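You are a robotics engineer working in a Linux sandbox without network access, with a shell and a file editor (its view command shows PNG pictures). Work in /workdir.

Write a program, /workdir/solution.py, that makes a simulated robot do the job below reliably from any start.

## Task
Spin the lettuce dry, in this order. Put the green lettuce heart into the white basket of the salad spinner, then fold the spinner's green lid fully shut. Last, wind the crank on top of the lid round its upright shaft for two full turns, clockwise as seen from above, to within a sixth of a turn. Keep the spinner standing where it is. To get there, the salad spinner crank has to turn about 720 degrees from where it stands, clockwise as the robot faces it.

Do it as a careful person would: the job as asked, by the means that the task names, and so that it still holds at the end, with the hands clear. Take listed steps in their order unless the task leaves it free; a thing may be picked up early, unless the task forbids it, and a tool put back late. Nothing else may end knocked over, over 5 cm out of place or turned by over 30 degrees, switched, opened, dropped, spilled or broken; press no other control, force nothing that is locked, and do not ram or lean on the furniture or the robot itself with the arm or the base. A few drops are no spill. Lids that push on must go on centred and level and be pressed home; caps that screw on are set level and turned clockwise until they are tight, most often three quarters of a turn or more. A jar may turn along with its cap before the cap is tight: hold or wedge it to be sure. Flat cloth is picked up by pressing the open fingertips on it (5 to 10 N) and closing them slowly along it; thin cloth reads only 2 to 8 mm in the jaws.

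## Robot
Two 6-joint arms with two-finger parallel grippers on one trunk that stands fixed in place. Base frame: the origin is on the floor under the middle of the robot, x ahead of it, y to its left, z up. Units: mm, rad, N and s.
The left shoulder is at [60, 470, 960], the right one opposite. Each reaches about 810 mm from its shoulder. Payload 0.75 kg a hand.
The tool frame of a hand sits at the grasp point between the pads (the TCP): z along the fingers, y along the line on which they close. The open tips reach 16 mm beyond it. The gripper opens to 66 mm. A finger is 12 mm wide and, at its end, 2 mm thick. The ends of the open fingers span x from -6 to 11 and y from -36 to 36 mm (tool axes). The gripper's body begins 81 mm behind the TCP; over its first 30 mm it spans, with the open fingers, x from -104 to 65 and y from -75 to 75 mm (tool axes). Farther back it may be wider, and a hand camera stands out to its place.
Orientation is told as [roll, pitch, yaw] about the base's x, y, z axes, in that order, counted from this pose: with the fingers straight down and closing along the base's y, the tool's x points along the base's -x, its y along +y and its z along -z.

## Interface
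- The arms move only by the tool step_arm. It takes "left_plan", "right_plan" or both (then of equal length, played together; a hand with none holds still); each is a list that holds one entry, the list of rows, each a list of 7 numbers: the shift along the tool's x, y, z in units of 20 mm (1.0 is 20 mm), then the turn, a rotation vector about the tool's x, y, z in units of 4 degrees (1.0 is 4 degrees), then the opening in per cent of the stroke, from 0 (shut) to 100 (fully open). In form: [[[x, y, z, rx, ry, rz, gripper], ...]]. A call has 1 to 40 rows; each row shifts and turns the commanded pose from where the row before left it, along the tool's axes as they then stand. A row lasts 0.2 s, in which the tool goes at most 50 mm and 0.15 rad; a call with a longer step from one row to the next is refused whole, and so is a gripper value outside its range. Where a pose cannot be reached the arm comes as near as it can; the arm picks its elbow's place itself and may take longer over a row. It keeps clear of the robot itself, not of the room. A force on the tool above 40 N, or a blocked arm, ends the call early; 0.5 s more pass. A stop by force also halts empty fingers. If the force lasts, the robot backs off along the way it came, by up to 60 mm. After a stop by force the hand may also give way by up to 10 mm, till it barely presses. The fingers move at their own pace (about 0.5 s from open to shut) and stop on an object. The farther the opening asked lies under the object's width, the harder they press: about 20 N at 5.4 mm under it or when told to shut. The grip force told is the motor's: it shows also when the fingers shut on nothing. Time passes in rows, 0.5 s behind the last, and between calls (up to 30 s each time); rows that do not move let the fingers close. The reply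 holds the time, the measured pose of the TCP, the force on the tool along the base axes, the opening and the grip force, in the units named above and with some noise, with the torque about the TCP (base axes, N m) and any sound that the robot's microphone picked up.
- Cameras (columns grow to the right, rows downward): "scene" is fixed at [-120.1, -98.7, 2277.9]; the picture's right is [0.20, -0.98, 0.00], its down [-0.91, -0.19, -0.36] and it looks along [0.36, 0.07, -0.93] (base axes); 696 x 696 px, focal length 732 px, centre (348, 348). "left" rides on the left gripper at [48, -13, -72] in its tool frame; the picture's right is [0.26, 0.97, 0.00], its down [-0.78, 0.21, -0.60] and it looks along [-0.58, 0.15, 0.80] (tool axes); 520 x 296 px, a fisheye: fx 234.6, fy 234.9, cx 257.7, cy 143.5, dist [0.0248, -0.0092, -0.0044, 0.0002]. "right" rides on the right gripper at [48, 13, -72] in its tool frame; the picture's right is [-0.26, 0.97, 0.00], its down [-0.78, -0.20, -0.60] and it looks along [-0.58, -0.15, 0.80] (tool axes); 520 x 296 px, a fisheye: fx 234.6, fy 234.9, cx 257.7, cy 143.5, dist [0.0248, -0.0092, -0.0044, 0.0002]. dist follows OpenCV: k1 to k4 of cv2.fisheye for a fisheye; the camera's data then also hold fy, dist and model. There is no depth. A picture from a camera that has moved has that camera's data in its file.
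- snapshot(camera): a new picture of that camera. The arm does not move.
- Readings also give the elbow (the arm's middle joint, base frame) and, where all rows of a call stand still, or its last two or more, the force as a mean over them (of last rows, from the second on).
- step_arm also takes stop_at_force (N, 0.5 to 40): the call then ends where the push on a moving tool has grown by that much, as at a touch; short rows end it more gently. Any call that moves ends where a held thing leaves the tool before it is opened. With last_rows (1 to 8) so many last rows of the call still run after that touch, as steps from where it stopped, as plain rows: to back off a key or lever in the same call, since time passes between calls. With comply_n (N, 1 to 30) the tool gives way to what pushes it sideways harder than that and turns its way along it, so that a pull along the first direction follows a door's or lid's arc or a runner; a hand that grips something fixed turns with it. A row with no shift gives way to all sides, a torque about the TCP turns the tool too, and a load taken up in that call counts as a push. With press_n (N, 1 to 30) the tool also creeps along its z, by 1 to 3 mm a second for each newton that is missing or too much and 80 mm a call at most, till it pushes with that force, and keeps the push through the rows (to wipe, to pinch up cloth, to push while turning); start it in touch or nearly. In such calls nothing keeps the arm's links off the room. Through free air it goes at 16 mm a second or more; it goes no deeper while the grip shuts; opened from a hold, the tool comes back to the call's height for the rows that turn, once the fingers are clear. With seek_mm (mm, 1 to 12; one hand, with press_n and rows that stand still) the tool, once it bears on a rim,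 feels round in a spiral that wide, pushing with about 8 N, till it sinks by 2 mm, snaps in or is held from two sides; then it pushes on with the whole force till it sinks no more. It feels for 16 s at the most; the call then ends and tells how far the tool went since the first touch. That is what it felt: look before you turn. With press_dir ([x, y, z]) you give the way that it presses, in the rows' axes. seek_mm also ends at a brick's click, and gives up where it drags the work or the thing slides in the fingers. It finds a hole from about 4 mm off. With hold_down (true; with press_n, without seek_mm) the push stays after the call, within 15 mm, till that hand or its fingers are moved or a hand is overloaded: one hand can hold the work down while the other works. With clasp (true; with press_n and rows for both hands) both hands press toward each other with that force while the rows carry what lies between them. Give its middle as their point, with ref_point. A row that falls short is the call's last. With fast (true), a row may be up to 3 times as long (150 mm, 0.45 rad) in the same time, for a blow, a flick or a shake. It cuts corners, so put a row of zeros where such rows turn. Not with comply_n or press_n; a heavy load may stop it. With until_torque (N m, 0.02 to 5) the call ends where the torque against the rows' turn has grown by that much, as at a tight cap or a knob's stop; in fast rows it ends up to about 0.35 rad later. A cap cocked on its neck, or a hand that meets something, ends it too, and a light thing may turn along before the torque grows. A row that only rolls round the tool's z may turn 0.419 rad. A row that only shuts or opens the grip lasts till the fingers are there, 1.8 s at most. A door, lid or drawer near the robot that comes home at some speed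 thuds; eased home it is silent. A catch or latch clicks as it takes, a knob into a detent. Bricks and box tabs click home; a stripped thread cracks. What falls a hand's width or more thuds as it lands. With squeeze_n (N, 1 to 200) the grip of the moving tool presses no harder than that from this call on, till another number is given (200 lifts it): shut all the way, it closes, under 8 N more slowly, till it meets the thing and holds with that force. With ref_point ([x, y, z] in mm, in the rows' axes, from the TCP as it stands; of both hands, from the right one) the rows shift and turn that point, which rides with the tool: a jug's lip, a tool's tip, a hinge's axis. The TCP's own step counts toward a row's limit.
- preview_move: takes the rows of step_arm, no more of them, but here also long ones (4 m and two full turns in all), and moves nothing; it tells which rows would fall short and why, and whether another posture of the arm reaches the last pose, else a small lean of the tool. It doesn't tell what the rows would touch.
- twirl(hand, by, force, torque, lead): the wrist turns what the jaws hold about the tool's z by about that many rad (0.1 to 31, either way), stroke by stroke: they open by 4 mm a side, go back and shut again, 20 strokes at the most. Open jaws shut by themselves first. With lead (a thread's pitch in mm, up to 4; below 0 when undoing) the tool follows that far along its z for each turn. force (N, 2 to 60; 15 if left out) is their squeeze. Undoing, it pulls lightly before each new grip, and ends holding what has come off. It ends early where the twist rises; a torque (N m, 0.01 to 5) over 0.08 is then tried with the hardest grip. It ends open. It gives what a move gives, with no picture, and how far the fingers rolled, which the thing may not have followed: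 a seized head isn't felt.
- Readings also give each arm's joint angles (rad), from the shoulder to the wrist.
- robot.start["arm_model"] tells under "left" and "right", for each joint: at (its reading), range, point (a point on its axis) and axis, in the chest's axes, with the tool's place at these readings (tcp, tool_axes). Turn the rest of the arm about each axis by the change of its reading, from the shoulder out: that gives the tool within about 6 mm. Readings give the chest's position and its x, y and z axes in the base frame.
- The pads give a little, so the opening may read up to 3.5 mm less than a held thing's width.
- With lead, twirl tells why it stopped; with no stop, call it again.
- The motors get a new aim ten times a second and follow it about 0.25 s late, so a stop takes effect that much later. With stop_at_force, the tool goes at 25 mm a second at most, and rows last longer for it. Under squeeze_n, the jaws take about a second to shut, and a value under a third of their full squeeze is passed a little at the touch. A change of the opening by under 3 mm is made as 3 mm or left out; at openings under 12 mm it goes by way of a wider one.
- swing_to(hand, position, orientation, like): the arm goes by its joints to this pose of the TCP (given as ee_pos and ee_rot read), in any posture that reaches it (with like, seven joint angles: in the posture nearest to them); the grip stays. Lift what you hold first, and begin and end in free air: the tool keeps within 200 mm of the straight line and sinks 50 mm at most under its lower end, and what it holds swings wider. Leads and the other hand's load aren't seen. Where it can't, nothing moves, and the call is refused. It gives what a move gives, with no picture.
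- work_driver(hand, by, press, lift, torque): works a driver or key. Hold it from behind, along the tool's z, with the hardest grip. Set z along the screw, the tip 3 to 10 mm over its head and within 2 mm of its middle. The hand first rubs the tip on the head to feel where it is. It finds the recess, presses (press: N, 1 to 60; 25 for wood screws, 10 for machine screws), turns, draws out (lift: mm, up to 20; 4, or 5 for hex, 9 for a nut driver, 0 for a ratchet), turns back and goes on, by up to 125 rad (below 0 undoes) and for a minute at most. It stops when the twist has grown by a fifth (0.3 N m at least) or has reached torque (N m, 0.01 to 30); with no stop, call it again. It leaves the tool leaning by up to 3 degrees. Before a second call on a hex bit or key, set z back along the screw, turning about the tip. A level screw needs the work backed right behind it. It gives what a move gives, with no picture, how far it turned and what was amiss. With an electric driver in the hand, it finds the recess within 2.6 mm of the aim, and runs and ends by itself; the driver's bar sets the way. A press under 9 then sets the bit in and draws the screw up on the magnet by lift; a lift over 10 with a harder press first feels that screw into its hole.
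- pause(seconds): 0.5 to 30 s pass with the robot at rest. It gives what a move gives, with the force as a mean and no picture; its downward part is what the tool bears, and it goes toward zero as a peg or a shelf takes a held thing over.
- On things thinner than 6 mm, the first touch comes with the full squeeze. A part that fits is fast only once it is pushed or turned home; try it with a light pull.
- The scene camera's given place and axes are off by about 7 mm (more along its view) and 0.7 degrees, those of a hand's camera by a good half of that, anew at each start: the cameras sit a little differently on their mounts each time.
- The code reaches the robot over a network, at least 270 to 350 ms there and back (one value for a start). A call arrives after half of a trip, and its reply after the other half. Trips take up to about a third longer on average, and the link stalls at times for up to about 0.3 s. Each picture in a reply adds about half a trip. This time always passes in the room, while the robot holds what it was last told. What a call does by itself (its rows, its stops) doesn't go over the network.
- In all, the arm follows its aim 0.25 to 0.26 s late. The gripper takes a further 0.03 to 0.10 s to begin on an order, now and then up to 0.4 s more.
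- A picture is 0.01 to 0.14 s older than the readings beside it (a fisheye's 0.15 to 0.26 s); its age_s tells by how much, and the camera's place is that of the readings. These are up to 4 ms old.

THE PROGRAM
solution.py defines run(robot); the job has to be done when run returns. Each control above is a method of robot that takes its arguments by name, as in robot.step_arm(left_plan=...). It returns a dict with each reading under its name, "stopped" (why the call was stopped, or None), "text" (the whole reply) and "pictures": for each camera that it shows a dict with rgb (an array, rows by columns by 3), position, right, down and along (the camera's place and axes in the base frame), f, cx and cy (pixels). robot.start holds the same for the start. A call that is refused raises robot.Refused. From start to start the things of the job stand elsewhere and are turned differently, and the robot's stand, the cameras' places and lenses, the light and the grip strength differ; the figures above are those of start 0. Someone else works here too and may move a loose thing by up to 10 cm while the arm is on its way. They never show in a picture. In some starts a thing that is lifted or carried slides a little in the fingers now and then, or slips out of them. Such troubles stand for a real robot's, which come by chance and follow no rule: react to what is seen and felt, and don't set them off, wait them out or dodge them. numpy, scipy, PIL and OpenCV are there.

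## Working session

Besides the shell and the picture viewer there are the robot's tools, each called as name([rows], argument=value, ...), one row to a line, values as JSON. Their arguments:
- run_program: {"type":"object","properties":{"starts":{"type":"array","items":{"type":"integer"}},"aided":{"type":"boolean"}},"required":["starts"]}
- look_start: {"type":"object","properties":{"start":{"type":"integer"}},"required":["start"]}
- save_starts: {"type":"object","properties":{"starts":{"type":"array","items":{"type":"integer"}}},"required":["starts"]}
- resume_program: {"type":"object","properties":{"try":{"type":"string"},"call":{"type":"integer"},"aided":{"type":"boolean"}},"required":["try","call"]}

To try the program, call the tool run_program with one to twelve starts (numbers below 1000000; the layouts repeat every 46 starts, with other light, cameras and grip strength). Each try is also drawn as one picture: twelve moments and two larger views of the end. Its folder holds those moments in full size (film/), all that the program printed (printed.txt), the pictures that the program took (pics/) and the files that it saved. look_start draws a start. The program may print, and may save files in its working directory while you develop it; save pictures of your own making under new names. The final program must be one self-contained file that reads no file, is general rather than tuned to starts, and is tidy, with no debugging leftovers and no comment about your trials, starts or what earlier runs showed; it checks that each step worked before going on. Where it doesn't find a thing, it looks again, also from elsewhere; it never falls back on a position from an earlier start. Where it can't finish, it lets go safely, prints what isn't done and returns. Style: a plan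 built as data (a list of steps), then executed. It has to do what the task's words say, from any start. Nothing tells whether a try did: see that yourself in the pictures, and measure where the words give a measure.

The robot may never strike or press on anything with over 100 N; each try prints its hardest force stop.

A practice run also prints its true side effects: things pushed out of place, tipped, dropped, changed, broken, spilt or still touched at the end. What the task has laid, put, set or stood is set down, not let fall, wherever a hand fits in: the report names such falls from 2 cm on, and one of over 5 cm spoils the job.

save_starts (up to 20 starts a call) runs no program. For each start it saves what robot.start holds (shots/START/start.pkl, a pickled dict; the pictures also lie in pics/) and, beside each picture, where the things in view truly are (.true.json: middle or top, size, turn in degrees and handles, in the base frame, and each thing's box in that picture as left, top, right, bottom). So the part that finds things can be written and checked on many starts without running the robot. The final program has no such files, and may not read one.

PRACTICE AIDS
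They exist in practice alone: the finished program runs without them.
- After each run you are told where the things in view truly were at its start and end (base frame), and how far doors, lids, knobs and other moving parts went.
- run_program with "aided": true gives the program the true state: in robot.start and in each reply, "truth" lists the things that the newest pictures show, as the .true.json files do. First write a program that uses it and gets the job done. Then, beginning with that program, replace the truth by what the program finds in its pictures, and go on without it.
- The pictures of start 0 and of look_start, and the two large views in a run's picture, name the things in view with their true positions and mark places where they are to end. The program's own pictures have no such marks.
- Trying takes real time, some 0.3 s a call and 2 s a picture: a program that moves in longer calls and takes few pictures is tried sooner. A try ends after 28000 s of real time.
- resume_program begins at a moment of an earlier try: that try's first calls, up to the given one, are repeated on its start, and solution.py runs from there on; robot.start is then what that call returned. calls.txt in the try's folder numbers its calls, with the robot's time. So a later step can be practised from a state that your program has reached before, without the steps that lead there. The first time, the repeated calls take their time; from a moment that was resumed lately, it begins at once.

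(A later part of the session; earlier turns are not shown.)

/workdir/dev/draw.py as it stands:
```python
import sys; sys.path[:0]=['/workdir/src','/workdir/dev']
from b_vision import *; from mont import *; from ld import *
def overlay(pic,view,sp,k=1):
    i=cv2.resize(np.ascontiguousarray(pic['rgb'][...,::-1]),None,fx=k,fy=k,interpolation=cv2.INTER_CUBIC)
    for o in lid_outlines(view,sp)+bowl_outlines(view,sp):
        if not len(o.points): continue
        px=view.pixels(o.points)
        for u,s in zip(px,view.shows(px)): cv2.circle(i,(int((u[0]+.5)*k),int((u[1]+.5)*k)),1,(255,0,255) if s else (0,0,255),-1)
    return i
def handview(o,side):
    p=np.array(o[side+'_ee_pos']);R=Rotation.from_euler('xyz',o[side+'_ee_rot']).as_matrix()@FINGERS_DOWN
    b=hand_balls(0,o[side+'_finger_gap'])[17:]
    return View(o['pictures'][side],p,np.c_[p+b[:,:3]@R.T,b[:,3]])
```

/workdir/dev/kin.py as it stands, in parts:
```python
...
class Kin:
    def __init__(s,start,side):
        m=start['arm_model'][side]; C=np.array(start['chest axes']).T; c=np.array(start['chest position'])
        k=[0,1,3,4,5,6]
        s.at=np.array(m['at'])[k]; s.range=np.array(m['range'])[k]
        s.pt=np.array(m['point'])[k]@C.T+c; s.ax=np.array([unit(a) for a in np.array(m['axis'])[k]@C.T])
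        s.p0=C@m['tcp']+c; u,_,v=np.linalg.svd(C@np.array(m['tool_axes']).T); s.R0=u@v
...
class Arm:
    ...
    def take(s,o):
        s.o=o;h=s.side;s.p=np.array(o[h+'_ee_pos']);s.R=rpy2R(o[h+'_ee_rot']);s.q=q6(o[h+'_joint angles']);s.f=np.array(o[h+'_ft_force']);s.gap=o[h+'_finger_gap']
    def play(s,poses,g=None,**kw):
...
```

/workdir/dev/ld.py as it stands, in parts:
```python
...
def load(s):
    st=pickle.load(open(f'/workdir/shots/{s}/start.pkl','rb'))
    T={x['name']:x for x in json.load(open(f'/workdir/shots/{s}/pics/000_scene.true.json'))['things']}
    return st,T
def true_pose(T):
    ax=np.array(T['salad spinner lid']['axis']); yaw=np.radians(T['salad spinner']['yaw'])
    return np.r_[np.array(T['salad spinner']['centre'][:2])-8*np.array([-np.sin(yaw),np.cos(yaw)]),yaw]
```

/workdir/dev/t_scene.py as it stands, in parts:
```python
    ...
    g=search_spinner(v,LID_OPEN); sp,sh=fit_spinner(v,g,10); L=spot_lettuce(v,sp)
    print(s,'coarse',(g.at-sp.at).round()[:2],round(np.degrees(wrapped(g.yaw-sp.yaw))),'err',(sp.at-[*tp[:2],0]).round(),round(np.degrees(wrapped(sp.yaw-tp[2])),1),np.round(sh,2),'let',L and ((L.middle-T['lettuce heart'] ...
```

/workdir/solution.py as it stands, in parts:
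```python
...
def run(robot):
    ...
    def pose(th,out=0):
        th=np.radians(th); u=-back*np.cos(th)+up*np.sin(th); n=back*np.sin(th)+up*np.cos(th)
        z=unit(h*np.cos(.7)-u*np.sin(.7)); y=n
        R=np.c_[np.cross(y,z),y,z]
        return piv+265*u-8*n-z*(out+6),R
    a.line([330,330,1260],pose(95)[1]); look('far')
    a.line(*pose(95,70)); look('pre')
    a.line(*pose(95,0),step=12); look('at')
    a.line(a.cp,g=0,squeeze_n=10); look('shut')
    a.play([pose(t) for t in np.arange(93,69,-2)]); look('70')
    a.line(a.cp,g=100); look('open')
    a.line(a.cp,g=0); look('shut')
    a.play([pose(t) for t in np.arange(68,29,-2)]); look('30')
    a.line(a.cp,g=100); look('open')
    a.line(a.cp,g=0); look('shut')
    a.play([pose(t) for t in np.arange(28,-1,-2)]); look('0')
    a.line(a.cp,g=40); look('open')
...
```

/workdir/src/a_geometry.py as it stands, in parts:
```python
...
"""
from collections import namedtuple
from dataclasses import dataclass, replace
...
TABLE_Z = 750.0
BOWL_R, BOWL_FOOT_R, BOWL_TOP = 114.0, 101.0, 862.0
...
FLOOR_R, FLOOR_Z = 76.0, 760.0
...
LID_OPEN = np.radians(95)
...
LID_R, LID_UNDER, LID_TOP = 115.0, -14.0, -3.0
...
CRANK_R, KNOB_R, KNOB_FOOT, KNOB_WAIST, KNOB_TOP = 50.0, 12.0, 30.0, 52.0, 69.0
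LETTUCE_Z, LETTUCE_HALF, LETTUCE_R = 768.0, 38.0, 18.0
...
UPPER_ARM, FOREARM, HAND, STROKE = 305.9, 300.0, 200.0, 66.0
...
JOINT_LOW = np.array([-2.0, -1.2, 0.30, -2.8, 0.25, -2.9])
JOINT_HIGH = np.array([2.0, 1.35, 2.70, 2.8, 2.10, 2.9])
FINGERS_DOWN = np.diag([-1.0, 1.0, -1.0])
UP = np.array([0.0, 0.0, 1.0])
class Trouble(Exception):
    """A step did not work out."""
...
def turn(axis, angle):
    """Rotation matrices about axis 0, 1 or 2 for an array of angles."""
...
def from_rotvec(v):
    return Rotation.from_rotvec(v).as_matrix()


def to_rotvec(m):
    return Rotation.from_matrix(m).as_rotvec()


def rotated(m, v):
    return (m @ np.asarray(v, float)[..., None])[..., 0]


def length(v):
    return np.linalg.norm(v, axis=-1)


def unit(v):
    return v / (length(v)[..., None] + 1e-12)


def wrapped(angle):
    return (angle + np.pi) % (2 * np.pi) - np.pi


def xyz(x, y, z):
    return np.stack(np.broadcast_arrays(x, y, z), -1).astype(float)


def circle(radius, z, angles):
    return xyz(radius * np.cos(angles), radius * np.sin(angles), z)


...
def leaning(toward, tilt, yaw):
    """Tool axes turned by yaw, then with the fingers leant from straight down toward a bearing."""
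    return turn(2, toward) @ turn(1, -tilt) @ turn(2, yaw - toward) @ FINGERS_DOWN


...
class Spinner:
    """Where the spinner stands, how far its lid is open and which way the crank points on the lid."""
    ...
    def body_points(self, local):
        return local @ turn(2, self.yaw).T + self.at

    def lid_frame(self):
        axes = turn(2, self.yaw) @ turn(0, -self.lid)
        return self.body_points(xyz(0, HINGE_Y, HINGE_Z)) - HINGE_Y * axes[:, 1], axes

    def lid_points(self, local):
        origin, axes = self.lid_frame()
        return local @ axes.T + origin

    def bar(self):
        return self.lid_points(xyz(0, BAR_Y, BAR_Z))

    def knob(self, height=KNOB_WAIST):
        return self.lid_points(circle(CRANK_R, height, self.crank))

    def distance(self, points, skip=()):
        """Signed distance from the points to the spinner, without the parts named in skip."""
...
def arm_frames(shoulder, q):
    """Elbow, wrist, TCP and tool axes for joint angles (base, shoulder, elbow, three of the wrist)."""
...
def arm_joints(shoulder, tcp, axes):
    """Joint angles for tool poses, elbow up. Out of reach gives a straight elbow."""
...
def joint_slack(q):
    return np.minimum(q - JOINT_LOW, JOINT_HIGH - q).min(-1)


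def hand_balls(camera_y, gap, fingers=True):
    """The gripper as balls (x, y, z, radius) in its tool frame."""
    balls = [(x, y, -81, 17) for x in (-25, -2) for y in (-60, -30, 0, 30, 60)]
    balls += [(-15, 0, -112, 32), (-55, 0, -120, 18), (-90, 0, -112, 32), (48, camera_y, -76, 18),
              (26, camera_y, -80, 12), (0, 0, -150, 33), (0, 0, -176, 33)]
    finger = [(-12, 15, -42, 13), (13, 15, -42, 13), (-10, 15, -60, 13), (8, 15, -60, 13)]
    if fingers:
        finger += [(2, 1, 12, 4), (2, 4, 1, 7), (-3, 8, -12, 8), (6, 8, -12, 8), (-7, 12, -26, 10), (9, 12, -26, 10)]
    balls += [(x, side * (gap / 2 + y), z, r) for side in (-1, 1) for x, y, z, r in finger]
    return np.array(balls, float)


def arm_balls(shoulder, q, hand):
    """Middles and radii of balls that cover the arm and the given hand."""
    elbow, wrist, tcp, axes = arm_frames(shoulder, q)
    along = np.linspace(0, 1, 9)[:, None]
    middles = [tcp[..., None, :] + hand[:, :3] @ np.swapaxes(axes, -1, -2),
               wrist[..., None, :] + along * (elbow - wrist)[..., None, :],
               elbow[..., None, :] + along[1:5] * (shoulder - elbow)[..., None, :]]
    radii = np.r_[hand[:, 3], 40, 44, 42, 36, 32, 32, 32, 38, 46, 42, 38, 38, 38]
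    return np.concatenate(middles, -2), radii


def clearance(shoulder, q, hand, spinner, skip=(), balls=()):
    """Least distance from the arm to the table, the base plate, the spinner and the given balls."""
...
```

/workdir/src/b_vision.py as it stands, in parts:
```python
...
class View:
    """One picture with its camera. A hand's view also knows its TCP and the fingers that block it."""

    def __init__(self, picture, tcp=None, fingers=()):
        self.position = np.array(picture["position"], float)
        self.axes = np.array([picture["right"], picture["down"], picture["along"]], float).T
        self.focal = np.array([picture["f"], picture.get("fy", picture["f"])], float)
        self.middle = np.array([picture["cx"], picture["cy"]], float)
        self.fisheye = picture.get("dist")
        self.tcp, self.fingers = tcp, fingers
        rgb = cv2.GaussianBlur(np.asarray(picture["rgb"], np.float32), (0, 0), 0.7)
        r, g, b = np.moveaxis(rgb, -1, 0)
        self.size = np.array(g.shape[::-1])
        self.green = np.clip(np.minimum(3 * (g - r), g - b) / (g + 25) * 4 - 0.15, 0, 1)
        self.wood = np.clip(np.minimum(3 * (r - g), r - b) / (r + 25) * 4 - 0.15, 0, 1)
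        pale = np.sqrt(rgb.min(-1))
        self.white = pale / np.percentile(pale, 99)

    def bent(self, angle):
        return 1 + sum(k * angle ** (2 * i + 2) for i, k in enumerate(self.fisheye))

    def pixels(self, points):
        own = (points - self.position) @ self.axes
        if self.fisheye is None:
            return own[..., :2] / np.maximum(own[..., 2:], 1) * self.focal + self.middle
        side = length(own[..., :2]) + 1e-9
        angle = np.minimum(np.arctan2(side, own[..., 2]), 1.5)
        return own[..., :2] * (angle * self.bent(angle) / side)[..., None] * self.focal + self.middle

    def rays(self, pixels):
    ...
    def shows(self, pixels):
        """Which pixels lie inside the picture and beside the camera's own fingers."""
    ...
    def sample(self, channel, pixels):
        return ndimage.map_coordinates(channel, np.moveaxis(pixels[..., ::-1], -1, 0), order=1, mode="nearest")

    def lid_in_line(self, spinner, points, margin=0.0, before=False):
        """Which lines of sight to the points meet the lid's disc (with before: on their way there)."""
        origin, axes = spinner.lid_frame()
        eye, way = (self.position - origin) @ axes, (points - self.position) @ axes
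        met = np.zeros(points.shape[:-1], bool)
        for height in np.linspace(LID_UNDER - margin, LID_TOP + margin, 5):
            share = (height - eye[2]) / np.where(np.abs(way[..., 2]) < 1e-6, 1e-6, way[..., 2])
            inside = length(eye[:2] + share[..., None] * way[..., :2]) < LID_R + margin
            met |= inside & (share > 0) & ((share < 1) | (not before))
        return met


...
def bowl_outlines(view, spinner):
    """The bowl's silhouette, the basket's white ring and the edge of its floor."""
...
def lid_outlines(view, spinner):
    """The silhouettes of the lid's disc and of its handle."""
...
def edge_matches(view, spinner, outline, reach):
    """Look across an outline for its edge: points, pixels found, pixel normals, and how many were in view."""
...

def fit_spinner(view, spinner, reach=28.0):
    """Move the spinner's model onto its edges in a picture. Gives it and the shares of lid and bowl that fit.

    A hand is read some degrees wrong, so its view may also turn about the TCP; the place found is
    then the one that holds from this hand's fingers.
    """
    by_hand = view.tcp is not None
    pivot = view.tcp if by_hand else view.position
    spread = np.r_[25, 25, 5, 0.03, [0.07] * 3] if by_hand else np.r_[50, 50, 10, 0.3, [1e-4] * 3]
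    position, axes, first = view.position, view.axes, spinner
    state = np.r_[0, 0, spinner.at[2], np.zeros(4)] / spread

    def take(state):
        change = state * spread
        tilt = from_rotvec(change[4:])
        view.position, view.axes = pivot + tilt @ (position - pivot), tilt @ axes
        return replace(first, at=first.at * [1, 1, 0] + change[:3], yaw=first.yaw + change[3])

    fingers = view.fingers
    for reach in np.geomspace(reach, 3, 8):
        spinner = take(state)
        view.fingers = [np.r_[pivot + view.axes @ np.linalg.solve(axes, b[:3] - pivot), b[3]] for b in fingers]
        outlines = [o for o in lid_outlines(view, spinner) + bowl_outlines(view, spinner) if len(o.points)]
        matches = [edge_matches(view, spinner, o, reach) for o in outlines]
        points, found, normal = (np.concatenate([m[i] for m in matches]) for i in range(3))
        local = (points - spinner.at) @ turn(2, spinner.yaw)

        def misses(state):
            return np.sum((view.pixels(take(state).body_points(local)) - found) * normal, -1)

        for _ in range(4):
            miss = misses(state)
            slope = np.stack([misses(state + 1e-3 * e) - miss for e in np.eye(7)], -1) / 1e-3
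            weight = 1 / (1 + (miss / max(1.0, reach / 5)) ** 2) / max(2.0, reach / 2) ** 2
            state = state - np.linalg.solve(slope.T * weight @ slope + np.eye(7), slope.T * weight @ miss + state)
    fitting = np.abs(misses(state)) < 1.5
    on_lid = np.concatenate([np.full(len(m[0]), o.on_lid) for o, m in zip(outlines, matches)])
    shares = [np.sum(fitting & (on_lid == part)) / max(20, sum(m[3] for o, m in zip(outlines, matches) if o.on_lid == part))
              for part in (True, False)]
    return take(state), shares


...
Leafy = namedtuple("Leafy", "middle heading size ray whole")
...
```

```bash
cd /workdir; cat > src/c_arm.py <<'E'
from b_vision import *  # BUILD-DROP


# ---------------------------------------------------------------- moving

class Pose(namedtuple("Pose", "tcp axes")):
    """Place and axes of a tool, or arrays of them."""

    def back(self, by):
        return Pose(self.tcp - by * self.axes[..., 2], self.axes)

    def shifted(self, by):
        return Pose(self.tcp + by, self.axes)

    def pick(self, index):
        return Pose(self.tcp[index], self.axes[index])

    def carry(self, balls):
        """Balls that are given in the tool frame, in the base frame."""
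        return np.c_[self.tcp + balls[:, :3] @ self.axes.T, balls[:, 3]]


NO_BALLS = np.zeros((0, 4))


class Arm:
    """One arm: its readings, the pose it was last told to take, and what it holds."""

    def __init__(self, robot, side):
        self.robot, self.side = robot, side
        start = robot.start
        self.shoulder = start["chest position"] + np.array(start["arm_model"][side]["point"][1]) @ start["chest axes"]
        self.note(start)
        self.home = self.aim = self.pose
        self.aim_is_known = True
        self.opening = STROKE
        self.trim = np.zeros(3)
        self.load = NO_BALLS
        mount = dict(start["pictures"][side])
        mount["position"] = (mount["position"] - self.pose.tcp) @ self.pose.axes
        mount.update({key: mount[key] @ self.pose.axes for key in ("right", "down", "along")})
        self.eye = View(mount, np.zeros(3), finger_balls(STROKE))

    def note(self, reply):
        axes = Rotation.from_euler("xyz", reply[self.side + "_ee_rot"]).as_matrix() @ FINGERS_DOWN
        self.pose = Pose(np.array(reply[self.side + "_ee_pos"], float), axes)
        self.gap = reply[self.side + "_finger_gap"]
        self.readings = reply[self.side + "_joint angles"]
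        self.heard = str(reply.get("heard") or "")

    def joints(self, pose):
        return arm_joints(self.shoulder, *pose)

    def shape(self, gap=None, tips=True, load=NO_BALLS):
        """The hand as balls in its tool frame."""
        fingers = finger_balls(self.opening if gap is None else gap, tips)
        return np.r_[gripper_balls(self.eye.position[1]), fingers, load]

    def bulk(self):
        """A few large balls round the arm as it stands, for the other arm to keep clear of."""
        middles, radii = arm_balls(self.shoulder, self.joints(self.pose), np.array([(0, 0, -10, 50), (-15, 0, -95, 108)]))
        return np.c_[middles, radii][[0, 1, 2, 4, 6, 8, 10]]

    def room(self, pose, shape, spinner, skip=(), balls=()):
        """Clearance at each of the poses; minus infinity where the joints don't allow the pose."""
        q = self.joints(pose)
        allowed = joint_slack(q) > 0
        room = np.full(allowed.shape, -np.inf)
        room[allowed] = clearance(self.shoulder, q[allowed], shape, spinner, skip, balls)
        return room

    def strain(self, pose):
        """A cost that grows from 0 to 1 as a pose nears the joints' limits."""
        return np.clip(1 - joint_slack(self.joints(pose)) / 0.3, 0, 1) ** 2

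    def look(self):
        picture = self.robot.snapshot(camera=self.side)["pictures"][self.side]
        return View(picture, self.pose.tcp, self.pose.carry(finger_balls(self.gap)))

    def play(self, poses, **options):
        """Run through the poses, a row each. Raises Trouble where the arm stops or falls short."""
        heard = ""
        for first in range(0, len(poses), 40):
            rows = []
            for pose in poses[first:first + 40]:
                pose = pose.shifted(self.trim)
                rows.append(np.r_[(pose.tcp - self.aim.tcp) @ self.aim.axes / 20,
                                  to_rotvec(self.aim.axes.T @ pose.axes) / np.radians(4),
                                  100 * self.opening / STROKE].tolist())
                self.aim = pose
            try:
                reply = self.robot.step_arm(**{self.side + "_plan": [rows]}, **options)
            except self.robot.Refused as refusal:
                fault = f"move refused ({refusal})"
            else:
                self.note(reply)
                heard += self.heard
                fault = reply["stopped"] or ("out of reach" if "out of reach" in reply["text"] else None)
            if fault:
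                self.aim, self.trim, self.aim_is_known = self.pose, np.zeros(3), False
                raise Trouble(f"{self.side} arm: {fault}")
        self.heard = heard

    def target(self):
        return self.aim.shifted(-self.trim)

    def line(self, goal, step=15.0, **options):
        """Go straight to a pose, by step mm a row."""
        start = self.target()
        spin = to_rotvec(start.axes.T @ goal.axes)
        count = int(max(length(goal.tcp - start.tcp) / step, length(spin) / 0.08)) + 1
        self.play([Pose(start.tcp + (goal.tcp - start.tcp) * s, start.axes @ from_rotvec(spin * s))
                   for s in np.arange(1, count + 1) / count], **options)

    def reach(self, goal, step=15.0):
        """Go straight to a pose, then make up for the sag of the soft joints."""
        self.line(goal, step)
        miss = goal.tcp - self.pose.tcp
        if length(miss) > 3:
            self.trim = np.clip(self.trim + 0.8 * miss, -25, 25)
            self.play([goal] * 2)

    def grip(self, opening, squeeze=None):
        """Set the opening where the hand stands. Gives the gap that the fingers then have."""
        self.opening = float(np.clip(opening, 0, STROKE))
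        self.play([self.target()] * 2, **({} if squeeze is None else {"squeeze_n": squeeze}))
        return self.gap

    def regain_aim(self):
        """After a stop, tell the arm its pose outright, so that rows count from a known pose again."""
        angles = Rotation.from_matrix(self.pose.axes @ FINGERS_DOWN).as_euler("xyz")
        try:
            reply = self.robot.swing_to(hand=self.side, position=self.pose.tcp.tolist(),
                                        orientation=angles.tolist(), like=list(self.readings))
        except self.robot.Refused:
            return
        self.aim, self.trim, self.aim_is_known = self.pose, np.zeros(3), True
        self.note(reply)

    def route(self, goal, spinner, balls):
        """A short joint path to the goal that keeps wide of everything: a curve bent by random search."""
        first, last = self.joints(self.target()), self.joints(goal)
        shape = self.shape(max(self.gap, self.opening), load=self.load)
        rng = np.random.default_rng(0)

        def curves(bends, count):
            s = np.linspace(0, 1, count)[:, None]
            return first + s * (last - first) + 3 * s * (1 - s) * ((1 - s) * bends[:, :1] + s * bends[:, 1:])

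        def judge(bends):
            q = curves(bends, 25)
            room = clearance(self.shoulder, q, shape, spinner, (), balls)
            tcp = arm_frames(self.shoulder, q)[2]
            astray = np.maximum(tcp[..., 0] - 600, 0) + np.maximum(np.abs(tcp[..., 1]) - 340, 0)
            low = np.maximum(np.minimum(870 + 2 * astray, 1100) - tcp[..., 2], 0)
            off_table = np.maximum(300 - tcp[..., 0], 0) * len(self.load)
            beyond = np.maximum(min(0, joint_slack(first)) - joint_slack(q), 0)
            cost = (np.mean(np.maximum(60 - room, 0) ** 2 + 3 * np.maximum(25 - room, 0) ** 2 + low + off_table / 2, 1)
                    + 3000 * beyond.max(1) + length(np.diff(tcp, axis=1)).sum(1) / 4 + 15 * length(np.diff(q, axis=1)).sum(1))
            return cost, room

        best = np.zeros((2, 6))
        for spread in (0.8, 0.5, 0.3, 0.2, 0.1, 0.6, 0.3, 0.15):
            bends = best + spread * rng.normal(size=(80, 2, 6)) * rng.random((80, 1, 1)) * [0.7, 1, 1, 1, 1, 1]
            bends[0] = best
            cost, room = judge(bends)
            best, room = bends[np.argmin(cost)], room[np.argmin(cost)]
            if spread == 0.1 and room.min() > 25:
                break
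        if room.min() < min(12, room[0] - 4, room[-1] - 4):
            raise Trouble(f"{self.side} arm: no free way")
        return curves(best[None], 400)[0]

    def travel(self, goal, spinner, balls=()):
        """Go to a pose through free air, with a gentle start and end."""
        if not self.aim_is_known:
            self.regain_aim()
        q = self.route(goal, spinner, balls)
        path = Pose(*arm_frames(self.shoulder, q)[2:])
        spin = length(to_rotvec(np.swapaxes(path.axes[:-1], 1, 2) @ path.axes[1:]))
        pace = np.max([length(np.diff(path.tcp, axis=0)) / 36, spin / 0.125, np.abs(np.diff(q, axis=0)).max(1) / 0.16], 0)
        done = np.r_[0, np.cumsum(pace)]
        speeds = np.ones(int(done[-1]) + 3)
        speeds[[0, -1]] = 0.4
        marks = np.searchsorted(done, np.cumsum(speeds) / speeds.sum() * done[-1]).clip(0, len(q) - 1)
        if self.trim.any():
            self.line(self.aim.shifted(-self.trim * 2))
            self.trim = np.zeros(3)
        self.play([path.pick(mark) for mark in marks[:-1]] + [goal])
E
python3 - <<'E'
import re
s=open('/workdir/src/a_geometry.py').read()
a=s.index('def hand_balls'); b=s.index('def arm_balls')
s=s[:a]+'''def gripper_balls(camera_y):
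    """The gripper's rail, motor, cameras and wrist as balls (x, y, z, radius) in its tool frame."""
    rail = [(x, y, -81, 17) for x in (-25, -2) for y in (-60, -30, 0, 30, 60)]
    return np.array(rail + [(-15, 0, -112, 32), (-55, 0, -120, 18), (-90, 0, -112, 32), (48, camera_y, -76, 18),
                            (26, camera_y, -80, 12), (0, 0, -150, 33), (0, 0, -176, 33)], float)


def finger_balls(gap, tips=True):
    finger = [(-12, 15, -42, 13), (13, 15, -42, 13), (-10, 15, -60, 13), (8, 15, -60, 13)]
    if tips:
        finger += [(2, 1, 12, 4), (2, 4, 1, 7), (-3, 8, -12, 8), (6, 8, -12, 8), (-7, 12, -26, 10), (9, 12, -26, 10)]
    return np.array([(x, side * (gap / 2 + y), z, r) for side in (-1, 1) for x, y, z, r in finger], float)


'''+s[b:]
open('/workdir/src/a_geometry.py','w').write(s)
s=open('/workdir/dev/draw.py').read().replace("hand_balls(0,o[side+'_finger_gap'])[17:]","finger_balls(o[side+'_finger_gap'])")
open('/workdir/dev/draw.py','w').write(s)
s=open('/workdir/src/c_arm.py').read()
s=s.replace('''        if self.trim.any():
            self.line(self.aim.shifted(-self.trim * 2))
            self.trim = np.zeros(3)
        self.play([path.pick(mark) for mark in marks[:-1]] + [goal])''','''        leave = [self.target()] if self.trim.any() else []
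        self.trim = np.zeros(3)
        self.play(leave + [path.pick(mark) for mark in marks[:-1]] + [goal])''')
open('/workdir/src/c_arm.py','w').write(s)
s=open('/workdir/src/b_vision.py').read()
s=s.replace('''def fit_spinner(view, spinner, reach=28.0):
    """Move the spinner's model onto its edges in a picture. Gives it and the shares of lid and bowl that fit.

    A hand is read some degrees wrong, so its view may also turn about the TCP; the place found is
    then the one that holds from this hand's fingers.
    """
    by_hand = view.tcp is not None
    pivot = view.tcp if by_hand else view.position
    spread = np.r_[25, 25, 5, 0.03, [0.07] * 3] if by_hand else np.r_[50, 50, 10, 0.3, [1e-4] * 3]
    position, axes, first = view.position, view.axes, spinner
    state = np.r_[0, 0, spinner.at[2], np.zeros(4)] / spread

    def take(state):
        change = state * spread
        tilt = from_rotvec(change[4:])
        view.position, view.axes = pivot + tilt @ (position - pivot), tilt @ axes
        return replace(first, at=first.at * [1, 1, 0] + change[:3], yaw=first.yaw + change[3])

    fingers = view.fingers
    for reach in np.geomspace(reach, 3, 8):
        spinner = take(state)
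        view.fingers = [np.r_[pivot + view.axes @ np.linalg.solve(axes, b[:3] - pivot), b[3]] for b in fingers]
        outlines = [o for o in lid_outlines(view, spinner) + bowl_outlines(view, spinner) if len(o.points)]
        matches = [edge_matches(view, spinner, o, reach) for o in outlines]
        points, found, normal = (np.concatenate([m[i] for m in matches]) for i in range(3))
        local = (points - spinner.at) @ turn(2, spinner.yaw)

        def misses(state):
            return np.sum((view.pixels(take(state).body_points(local)) - found) * normal, -1)
''','''Fit = namedtuple("Fit", "spinner view lid_share bowl_share count")
# How far a fit may shift the spinner (x, y, z), turn it, and turn the camera.
SCENE_SLACK = np.r_[50, 50, 10, 0.3, [1e-4] * 3]
SURVEY_SLACK = np.r_[25, 25, 5, 0.03, [0.07] * 3]
CLOSE_SLACK = np.r_[5, 5, 3, 0.015, [0.07] * 3]


def fit_spinner(first_view, first, slack, reach, tilt=(0, 0, 0)):
    """Move the spinner's model onto its edges in a picture, searching reach pixels round them.

    A hand is read some degrees wrong, so its view may also turn about the TCP; the place found is
    then the one that holds from this hand's fingers.
    """
    def take(state):
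        change = state * slack
        return first_view.turned(change[4:]), replace(first, at=first.at + change[:3], yaw=first.yaw + change[3])

    state = np.r_[0, 0, 0, 0, tilt] / slack
    for reach in np.geomspace(reach, 3, 8):
        view, spinner = take(state)
        outlines = [o for o in lid_outlines(view, spinner) + bowl_outlines(view, spinner) if len(o.points)]
        matches = [edge_matches(view, spinner, o, reach) for o in outlines]
        points, found, normal = (np.concatenate([m[i] for m in matches]) for i in range(3))
        local = (points - spinner.at) @ turn(2, spinner.yaw)

        def misses(state):
            view, spinner = take(state)
            return np.sum((view.pixels(spinner.body_points(local)) - found) * normal, -1)
''')
s=s.replace('''    return take(state), shares
''','''    view, spinner = take(state)
    return Fit(spinner, view, *shares, int(fitting.sum()))


def fit_by_hand(view, spinner, slack):
    """The best of several fits that start with the hand turned a little to each side."""
    tilts = [np.zeros(3)] + [view.axes @ way for way in circle(0.06, 0, np.arange(6) * np.pi / 3)]
    return max((fit_spinner(view, spinner, slack, 22, tilt) for tilt in tilts), key=lambda fit: fit.count)


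def crank_angle(view, spinner):
    """The crank's angle on the lid at which the wooden knob shows best, and how well it shows."""
    angles = np.radians(np.arange(360))
    inner, outer = [], []
    for height in np.linspace(KNOB_FOOT + 10, KNOB_TOP - 7, 4):
        middles = spinner.lid_points(circle(CRANK_R, height, angles))
        side = unit(np.cross(spinner.lid_frame()[1][:, 2], middles - view.position))
        inner += [middles + side * by for by in (-7, -3, 3, 7)]
        outer += [middles + side * by for by in (-18, 18)]
    inner, outer = (view.pixels(np.array(points)) for points in (inner, outer))
    seen = view.shows(inner) & ~view.lid_in_line(spinner, spinner.lid_points(circle(CRANK_R, KNOB_WAIST, angles)), before=True)
    score = np.mean(view.sample(view.wood, inner) * seen, 0) - 0.7 * np.mean(view.sample(view.wood, outer), 0)
    score = ndimage.gaussian_filter1d(score, 4, mode="wrap")
    return wrapped(angles[np.argmax(score)]), score.max()
''')
s=s.replace("tcp=None, fingers=()):","tcp=None, fingers=np.zeros((0, 4))):")
s=s.replace('''    def bent(self, angle):''','''    def turned(self, rotvec):
        """The same picture with the hand turned about its TCP."""
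        if self.tcp is None:
            return self
        view, tilt = copy.copy(self), from_rotvec(rotvec)
        view.position, view.axes = self.tcp + tilt @ (self.position - self.tcp), tilt @ self.axes
        view.fingers = np.c_[self.tcp + (self.fingers[:, :3] - self.tcp) @ tilt.T, self.fingers[:, 3]]
        return view

    def bent(self, angle):''')
s=s.replace("def lid_in_line(self, spinner, points, margin=0.0, before=False):","def lid_in_line(self, spinner, points, margin=0.0, before=False):")
open('/workdir/src/b_vision.py','w').write(s)
s=open('/workdir/src/a_geometry.py').read().replace("from collections import","import copy\nfrom collections import")
open('/workdir/src/a_geometry.py','w').write(s)
E
cat > src/d_job.py <<'E'
from c_arm import *  # BUILD-DROP


# ---------------------------------------------------------------- choosing hand poses

def best_of(scores, what):
    if not np.isfinite(np.max(scores, initial=-np.inf)):
        raise Trouble(f"no arm pose for {what}")
    return int(np.argmax(scores))


def search(judge, low, high, count=3000):
    """Seek the numbers between low and high that judge scores best. Gives the score and the numbers."""
    rng = np.random.default_rng(1)
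    low, high = np.array(low, float), np.array(high, float)
    tries = rng.uniform(low, high, (count, len(low)))
    for spread in (0.1, 0.05, 0.025, 0):
        scores = judge(*tries.T)
        order = np.argsort(-scores)[:12]
        score, best = scores[order[0]], tries[order]
        nearby = np.repeat(best, 40, 0) + rng.normal(size=(480, len(low))) * spread * (high - low)
        tries = np.r_[best, nearby.clip(low, high)]
    return score, best[0]


def bearing(arm, point):
    return np.arctan2(*(point - arm.shoulder)[1::-1])


def flipped(value):
    """No turn or half a turn about the fingers, by the sign of a searched number."""
    return turn(2, np.pi * (value > 0))


Choice = namedtuple("Choice", "score arm pose detail")


def choose_view(arm, spinner, points, distance, balls, near=None):
    """A pose from which the hand's camera shows the points, from about the distance."""
    middle = points.mean(0)
    usual = arm.joints(arm.pose if near is None else near)

    def poses(toward, tilt, yaw, left, down, far):
        axes = leaning(bearing(arm, middle) + toward, tilt, bearing(arm, middle) + yaw)
        way = arm.eye.rays(arm.eye.middle + np.stack([left, down], -1))
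        return Pose(middle - rotated(axes, arm.eye.position + way * (far * distance)[..., None]), axes)

    def judge(*numbers):
        pose = poses(*numbers)
        room = arm.room(pose, arm.shape(STROKE, load=arm.load), spinner, (), balls)
        free = room > 35
        shown = np.zeros(len(room))
        local = (points - pose.tcp[free, None]) @ pose.axes[free]
        shown[free] = arm.eye.shows(arm.eye.pixels(local)).mean(-1)
        score = (100 * shown + np.minimum(room, 70) / 3 - 20 * numbers[-1] - 8 * arm.strain(pose)
                 - 4 * length(arm.joints(pose) - usual))
        return np.where(free, score, -np.inf)

    score, numbers = search(judge, (-1.5, 0, -np.pi, -50, -90, 0.9), (1.5, 1.3, np.pi, 50, 20, 1.6), 1500)
    return Choice(score, arm, poses(*numbers), None)


def choose_pick(arm, spinner, lettuce, balls):
    """A grip across the lettuce, as upright as reach and room allow."""
    def poses(toward, tilt, skew, flip):
        axes = leaning(toward, tilt, lettuce.heading + skew) @ flipped(flip)
        lift = 20 * np.abs(axes[..., 2, 1])
        return Pose(lettuce.middle - axes[..., 2] * (GRIP_DEPTH + lift)[..., None], axes)

    def judge(toward, tilt, skew, flip):
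        pose = poses(toward, tilt, skew, flip)
        shape = arm.shape(STROKE)
        room = np.min([arm.room(pose.back(by), shape, spinner, ("table",), balls) for by in (0, 50, PICK_STANDOFF)], 0)
        room = np.minimum(room, arm.room(pose, arm.shape(STROKE, tips=False), None))
        return (np.minimum(room, 28) - 14 * tilt - 50 * np.abs(pose.axes[:, 2, 1]) - 40 * skew ** 2
                - 10 * arm.strain(pose) - 2 * np.abs(arm.joints(pose)[:, 5]))

    score, numbers = search(judge, (-np.pi, 0, -0.5, -1), (np.pi, 0.9, 0.5, 1))
    return Choice(score, arm, poses(*numbers), None)


def choose_set_down(arm, spinner, load, balls):
    """A pose that rests the load on the basket's floor, and the way in. The detail is the pose above."""
    def poses(toward, tilt, yaw, x, y, drop, slant):
        axes = leaning(bearing(arm, spinner.at) + toward, tilt, yaw)
        lowest = np.min(axes[..., 2, :] @ load[:, :3].T - load[:, 3], -1)
        middle = rotated(axes, load[:, :3].mean(0))
        tcp = spinner.at + xyz(x - middle[..., 0], y - middle[..., 1], FLOOR_Z + drop - lowest)
        way = UP * (1 - slant)[..., None] - axes[..., 2] * slant[..., None]
        return Pose(tcp, axes), way / way[..., 2:] * (BOWL_TOP - FLOOR_Z + 35)

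    def judge(*numbers):
        pose, way = poses(*numbers)
        shape = arm.shape(RELEASE_GAP, load=load)
        room = np.full(len(way), np.inf)
        for share in (0, 1, 0.15, 0.3, 0.5, 0.75):
            left = room > -20
            room[left] = np.minimum(room[left], arm.room(pose.shifted(way * share).pick(left), shape, spinner, ("table",), balls))
        _, tilt, _, x, y, drop, _ = numbers
        fall = (pose.tcp + rotated(pose.axes, load[:, :3].mean(0)))[:, 2] - spinner.at[2] - FLOOR_Z - LETTUCE_R
        tips = np.min(pose.tcp[:, None, 2] + pose.axes[:, 2, :] @ shape[:-len(load), :3].T - shape[:-len(load), 3], -1)
        return (np.minimum(room, 24) - 0.4 * fall - 0.5 * drop - 3 * tilt - np.hypot(x, y) ** 2 / 400
                - 3 * arm.strain(pose) - np.maximum(spinner.at[2] + FLOOR_Z + 3 - tips, 0))

    score, numbers = search(judge, (-1.8, 0, -np.pi, -26, -26, 2, 0), (1.8, 1.0, np.pi, 26, 26, 12, 1), 5000)
    pose, way = poses(*numbers)
    return Choice(score, arm, pose, pose.shifted(way))


def choose_handover(giver, taker, spinner):
    """Poses for both hands: the taker's fingers come along the lettuce, across the giver's fingers."""
    def poses(x, y, z, toward, tilt, yaw, side, pitch, flip):
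        middle, axes = xyz(x, y, z), leaning(toward, tilt, yaw)
        facing = axes @ flipped(side) @ turn(1, -np.pi / 2 - pitch) @ turn(2, np.pi / 2) @ flipped(flip)
        return Pose(middle - rotated(axes, giver.load[:, :3].mean(0)), axes), Pose(middle, facing).back(TAKE_SHORT)

    def judge(*numbers):
        give, take = poses(*numbers)
        room = np.full(len(give.tcp), np.inf)
        for arm, pose in ((giver, give), (taker, take), (taker, take.back(TAKE_STANDOFF)), (giver, give.back(70))):
            left = room > 0
            room[left] = np.minimum(room[left], arm.room(pose.pick(left), arm.shape(STROKE), spinner))
        left = room > 0
        ours, theirs = (arm_balls(arm.shoulder, arm.joints(pose.pick(left)), gripper_balls(arm.eye.position[1]))
                        for arm, pose in ((giver, give), (taker, take)))
        apart = length(ours[0][:, :, None] - theirs[0][:, None]) - ours[1][:, None] - theirs[1]
        room[left] = np.minimum(room[left], 1.5 * apart.min((1, 2), initial=np.inf))
        x, y, z, _, _, _, _, pitch, _ = numbers
        eye = take.back(60).tcp + rotated(take.axes, taker.eye.position)
        behind = eye[:, None] + unit(xyz(x, y, z) - eye)[:, None] * np.arange(160, 600, 40)[:, None]
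        lid_behind = np.maximum(LID_R + 70 - length(behind - spinner.lid_frame()[0]).min(1), 0)
        return (np.minimum(room, 50) - (z - TABLE_Z) / 12 - np.maximum(400 - x, 0) / 8 - 15 * pitch - lid_behind / 3
                - 12 * (giver.strain(give) + taker.strain(take)) - 3 * length(giver.joints(give) - giver.joints(giver.pose)))

    score, numbers = search(judge, (280, -160, 880, -np.pi, 0, -np.pi, -1, 0.1, -1),
                            (560, 160, 1300, np.pi, 1.7, np.pi, 1, 0.5, 1), 60000)
    return Choice(score, taker, *poses(*numbers)[::-1])


def lid_hold(spinner, part, lid, roll, lean, flip):
    """The pose that pinches the lid's handle or the crank's knob, rolled round it and leant along it."""
    spinner = replace(spinner, lid=lid)
    rolled = turn(0, -np.pi / 2 - roll) if part == "handle" else turn(2, roll) @ FINGERS_DOWN
    axes = spinner.lid_frame()[1] @ rolled @ turn(1, lean) @ flipped(flip)
    return Pose((spinner.bar() if part == "handle" else spinner.knob()) + 0 * axes[..., 2], axes).back(PINCH_SHORT[part])


def choose_lid_hold(arm, spinner, part, balls):
    """A hold that lasts from the open to the shut lid. The detail gives the pose for a spinner and angle."""
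    def pose_at(spinner, lid, roll, more_roll, lean, more_lean, flip):
        done = 1 - lid / LID_OPEN
        return lid_hold(spinner, part, lid, roll + more_roll * done, lean + more_lean * done, flip)

    def judge(*numbers):
        roll, more_roll, lean, more_lean, _ = numbers = np.array(numbers)
        steepest = np.maximum(np.abs(lean), np.abs(lean + more_lean))
        score = -6 * np.abs(more_roll) - 10 * np.abs(more_lean) - 8 * steepest ** 2
        allowed = steepest < 0.95
        if part == "handle":
            in_loop = np.maximum(roll, roll + more_roll)
            allowed &= in_loop < np.radians(106)
            score -= 10 * np.maximum(in_loop - 1.3, 0) + 6 * steepest * np.maximum(np.sin(in_loop), 0)
        room, strain = np.where(allowed, np.inf, -np.inf), np.zeros(len(roll))
        stages = [(lid, 0, 24) for lid in np.linspace(0, LID_OPEN, 9)[[0, 8, 4, 2, 6, 1, 3, 5, 7]]]
        for lid, back, gap in stages + [(LID_OPEN, 0, 50), (LID_OPEN, PINCH_STANDOFF, 50), (0, 55, 24)]:
            left = room > -10
            pose = pose_at(spinner, lid, *numbers[:, left]).back(back)
            here = arm.room(pose, arm.shape(gap, tips=False), replace(spinner, lid=lid), (part,), balls)
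            room[left], strain[left] = np.minimum(room[left], here), np.maximum(strain[left], arm.strain(pose))
        return score + 1.5 * np.minimum(room, 22) - 5 * strain

    rolls = ((-1.2, -0.3), (1.85, 2.0)) if part == "handle" else ((-np.pi, -0.5), (np.pi, 0.5))
    score, numbers = search(judge, (*rolls[0], -0.95, -0.6, -1), (*rolls[1], 0.95, 0.6, 1), 6000)
    return Choice(score, arm, pose_at(spinner, LID_OPEN, *numbers), (part, lambda *now: pose_at(*now, *numbers)))


def choose_crank_hold(arm, spinner, balls):
    """A grip on the knob that can be carried right round without turning the hand."""
    def poses(crank, toward, tilt, flip):
        toward = toward + bearing(arm, spinner.at)
        axes = leaning(toward, tilt, toward) @ flipped(flip)
        return Pose(replace(spinner, crank=crank).knob() + 0 * axes[..., 2], axes).back(PINCH_SHORT["crank"])

    def judge(*numbers):
        stages = [poses(crank, *numbers) for crank in np.arange(12) * np.pi / 6] + [poses(spinner.crank, *numbers).back(PINCH_STANDOFF)]
        room = np.min([arm.room(pose, arm.shape(50), spinner, ("crank",), balls) for pose in stages], 0)
        return np.minimum(room, 25) - 15 * numbers[1] - 15 * np.max([arm.strain(pose) for pose in stages], 0)

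    score, numbers = search(judge, (-1.0, 0, -1), (1.0, 1.1, 1), 600)
    return Choice(score, arm, poses(spinner.crank, *numbers), None)


GRIP_DEPTH, PICK_STANDOFF, RELEASE_GAP = 5.0, 110.0, 56.0
TAKE_SHORT, TAKE_STANDOFF = 8.0, 120.0
PINCH_SHORT, PINCH_STANDOFF = {"handle": 3.0, "crank": 3.0}, 75.0
E
cat > dev/t_plan.py <<'E'
import sys,time; sys.path[:0]=['/workdir/src','/workdir/dev']
from d_job import *; from ld import *
class Rb: pass
def desc(p): return round(np.degrees(np.arccos(-p.axes[2,2])))
for s in [int(a) for a in sys.argv[1:]] or range(36):
    st,T=load(s); x,y,yaw=true_pose(T); sp=Spinner(np.array([x,y,0]),yaw); rb=Rb(); rb.start=st
    L,R=Arm(rb,'left'),Arm(rb,'right'); t=time.time()
    let=Leafy(np.array(T['lettuce heart']['centre'])+[0,0,2],.26,0,0,0)
    pk=choose_pick(R,sp,let,()); 
    R.load=np.c_[(let.middle+circle(np.array([-20,0,20]),0,let.heading)-pk.pose.tcp)@pk.pose.axes,[18]*3]
    sd=choose_set_down(R,sp,R.load,())
    out=[s,'pick',round(pk.score),desc(pk.pose),'set',round(sd.score),desc(sd.pose),R.room(sd.pose,R.shape(56),sp,('table',)).round()]
    if sd.score<12:
        R.pose=pk.pose.back(100); h=choose_handover(R,L,sp); ld=np.array([(0,0,8+z,18) for z in(-20,0,20)],float); s2=choose_set_down(L,sp,ld,())
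        out+=['HAND',round(h.score),h.pose.tcp.round(),desc(h.detail),desc(h.pose),'set',round(s2.score),desc(s2.pose)]
    for part in('handle','crank'):
        c=max((choose_lid_hold(a,sp,part,()) for a in(L,R)),key=lambda c:c.score); out+=[part,c.arm.side[0],np.round(c.score)]
    c=max((choose_crank_hold(a,replace(sp,lid=0),()) for a in(L,R)),key=lambda c:c.score); out+=['wind',c.arm.side[0],round(c.score),desc(c.pose)]
    print(*out,round(time.time()-t,1))
E
python3 dev/t_plan.py
```

```text
0 pick 27 0 set 11 18 18.0 HAND 20 [358. 128. 957.] 37 68 set 14 0 handle l 22.0 crank r 32.0 wind l 25 0 1.8
1 pick 27 0 set -31 49 -20.0 HAND 32 [ 413. -117.  884.] 42 61 set 5 25 handle l -inf crank l 30.0 wind l 15 38 1.1
2 pick 28 0 set 14 9 18.0 handle r 28.0 crank l 28.0 wind r 25 0 0.9Traceback (most recent call last):
  File "/workdir/dev/t_plan.py", line 12, in <module>
    out=[s,'pick',round(pk.score),desc(pk.pose),'set',round(sd.score),desc(sd.pose),R.room(sd.pose,R.shape(56),sp,('table',)).round()]
                  ~~~~~^^^^^^^^^^
OverflowError: cannot convert float infinity to integer
```

```bash
cd /workdir; sed -i 's/JOINT_HIGH = np.array(\[2.0, 1.35,/JOINT_HIGH = np.array([2.0, 1.40,/' src/a_geometry.py; sed -i 's/(np.pi, 0.9, 0.5, 1))/(np.pi, 1.05, 0.6, 1), 6000)/; s/(-np.pi, 0, -0.5, -1)/(-np.pi, 0, -0.6, -1)/' src/d_job.py; sed -i "s/,.26,0,0,0)/,.26 if s!=3 else 1.06,0,0,0)/; s/if sd.score<12/if out[-1]<14/" dev/t_plan.py; python3 dev/t_plan.py
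```

```text
0 pick 27 0 set 13 19 19.0 handle l 22.0 crank r 32.0 wind l 25 0 1.0
1 pick 27 0 set -27 45 -16.0 HAND 33 [ 413. -148.  883.] 36 68 set 6 25 handle r -22.0 crank l 30.0 wind l 15 38 1.1
2 pick 28 0 set 14 9 18.0 handle r 28.0 crank l 29.0 wind r 25 0 0.9
3 pick -15 48 set 12 19 21.0 handle r 26.0 crank l 29.0 wind r 16 33 0.7
4 pick 27 0 set -2 36 11.0 HAND 24 [559. -27. 962.] 45 65 set 13 8 handle l 10.0 crank l 33.0 wind l 20 18 1.5
5 pick 28 0 set 14 9 18.0 handle r 27.0 crank l 28.0 wind r 21 14 0.9
6 pick 27 0 set -1 32 10.0 HAND 24 [549. -43. 959.] 42 71 set 13 8 handle l 12.0 crank l 33.0 wind l 20 19 1.5
7 pick 27 0 set -12 48 6.0 HAND 33 [ 421. -129.  885.] 44 61 set 13 16 handle l 0.0 crank l 31.0 wind l 17 31 1.2
8 pick 28 0 set -7 46 4.0 HAND 20 [387. 123. 971.] 63 62 set 14 0 handle l 27.0 crank r 33.0 wind l 22 11 1.5
9 pick 16 33 set 9 19 18.0 handle l 25.0 crank r 33.0 wind r 25 0 1.2
10 pick 20 7 set 1 32 13.0 HAND 21 [389. 110. 947.] 59 58 set 14 0 handle l 26.0 crank r 33.0 wind r 23 8 1.8
11 pick 27 0 set 14 7 17.0 handle r 20.0 crank l -inf wind l 21 14 1.0
12 pick 27 0 set -14 50 3.0 HAND 33 [ 410. -149.  883.] 35 69 set 14 0 handle l 24.0 crank r 26.0 wind l 25 1 1.5
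13 pick 27 0 set 5 31 18.0 handle l 24.0 crank l 29.0 wind l 25 0 1.0
14 pick 27 0 set -2 38 10.0 HAND 20 [388. 160. 966.] 81 46 set 14 1 handle l 28.0 crank r 32.0 wind l 25 0 1.6
15 pick 28 0 set 14 8 17.0 handle r 27.0 crank l 27.0 wind r 23 9 1.0
16 pick 27 0 set -2 43 13.0 HAND 25 [404. 136. 954.] 46 65 set 14 2 handle l 27.0 crank r 31.0 wind l 23 7 1.6
17 pick 27 0 set -5 45 13.0 HAND 33 [ 413. -148.  883.] 36 68 set 14 0 handle l 27.0 crank l 28.0 wind l 21 14 1.5
18 pick 27 0 set -7 34 3.0 HAND 22 [371. 167. 946.] 56 63 set 14 0 handle l 27.0 crank r 33.0 wind l 23 9 1.5
19 pick 21 2 set 14 7 17.0 handle l 26.0 crank r 33.0 wind l 21 14 1.1
20 pick 28 0 set 14 14 19.0 handle r 27.0 crank l 32.0 wind r 21 15 0.9
21 pick 28 0 set 12 10 18.0 handle r 25.0 crank l 31.0 wind l 19 22 0.9
22 pick 27 0 set 14 10 18.0 handle l 21.0 crank l -inf wind l 23 7 0.9
23 pick 27 0 set 11 19 18.0 handle l 30.0 crank l 32.0 wind l 22 10 0.9
24 pick 27 0 set -12 47 4.0 HAND 28 [ 405. -138.  921.] 30 74 set -5 47 handle l -inf crank l 33.0 wind l 22 12 1.3
25 pick 27 0 set 11 20 19.0 handle l 22.0 crank l -inf wind l 25 0 0.9
26 pick 28 0 set 15 16 20.0 handle l 26.0 crank l 27.0 wind r 21 14 1.0
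27 pick 28 0 set 14 7 17.0 handle r 22.0 crank l -inf wind r 25 0 1.0
28 pick 27 0 set 1 36 15.0 handle l 26.0 crank r 32.0 wind l 24 3 0.8
29 pick 27 0 set 8 22 17.0 handle l 4.0 crank l 32.0 wind l 21 15 0.9
30 pick 27 0 set 3 37 16.0 handle l 27.0 crank r 32.0 wind l 25 0 0.8
31 pick 27 2 set -31 49 -20.0 HAND 27 [403. 161. 895.] 59 80 set 4 28 handle l 19.0 crank r 25.0 wind l 12 43 1.1
32 pick 27 0 set 6 23 17.0 handle l 27.0 crank l 31.0 wind l 24 2 1.0
33 pick 27 0 set 13 10 18.0 handle l 21.0 crank l -inf wind l 21 14 0.8
34 pick 27 0 set 14 11 18.0 handle l 20.0 crank l -inf wind l 21 16 0.9
35 pick 27 0 set 7 27 17.0 handle r -6.0 crank l 32.0 wind l 21 14 0.9
```

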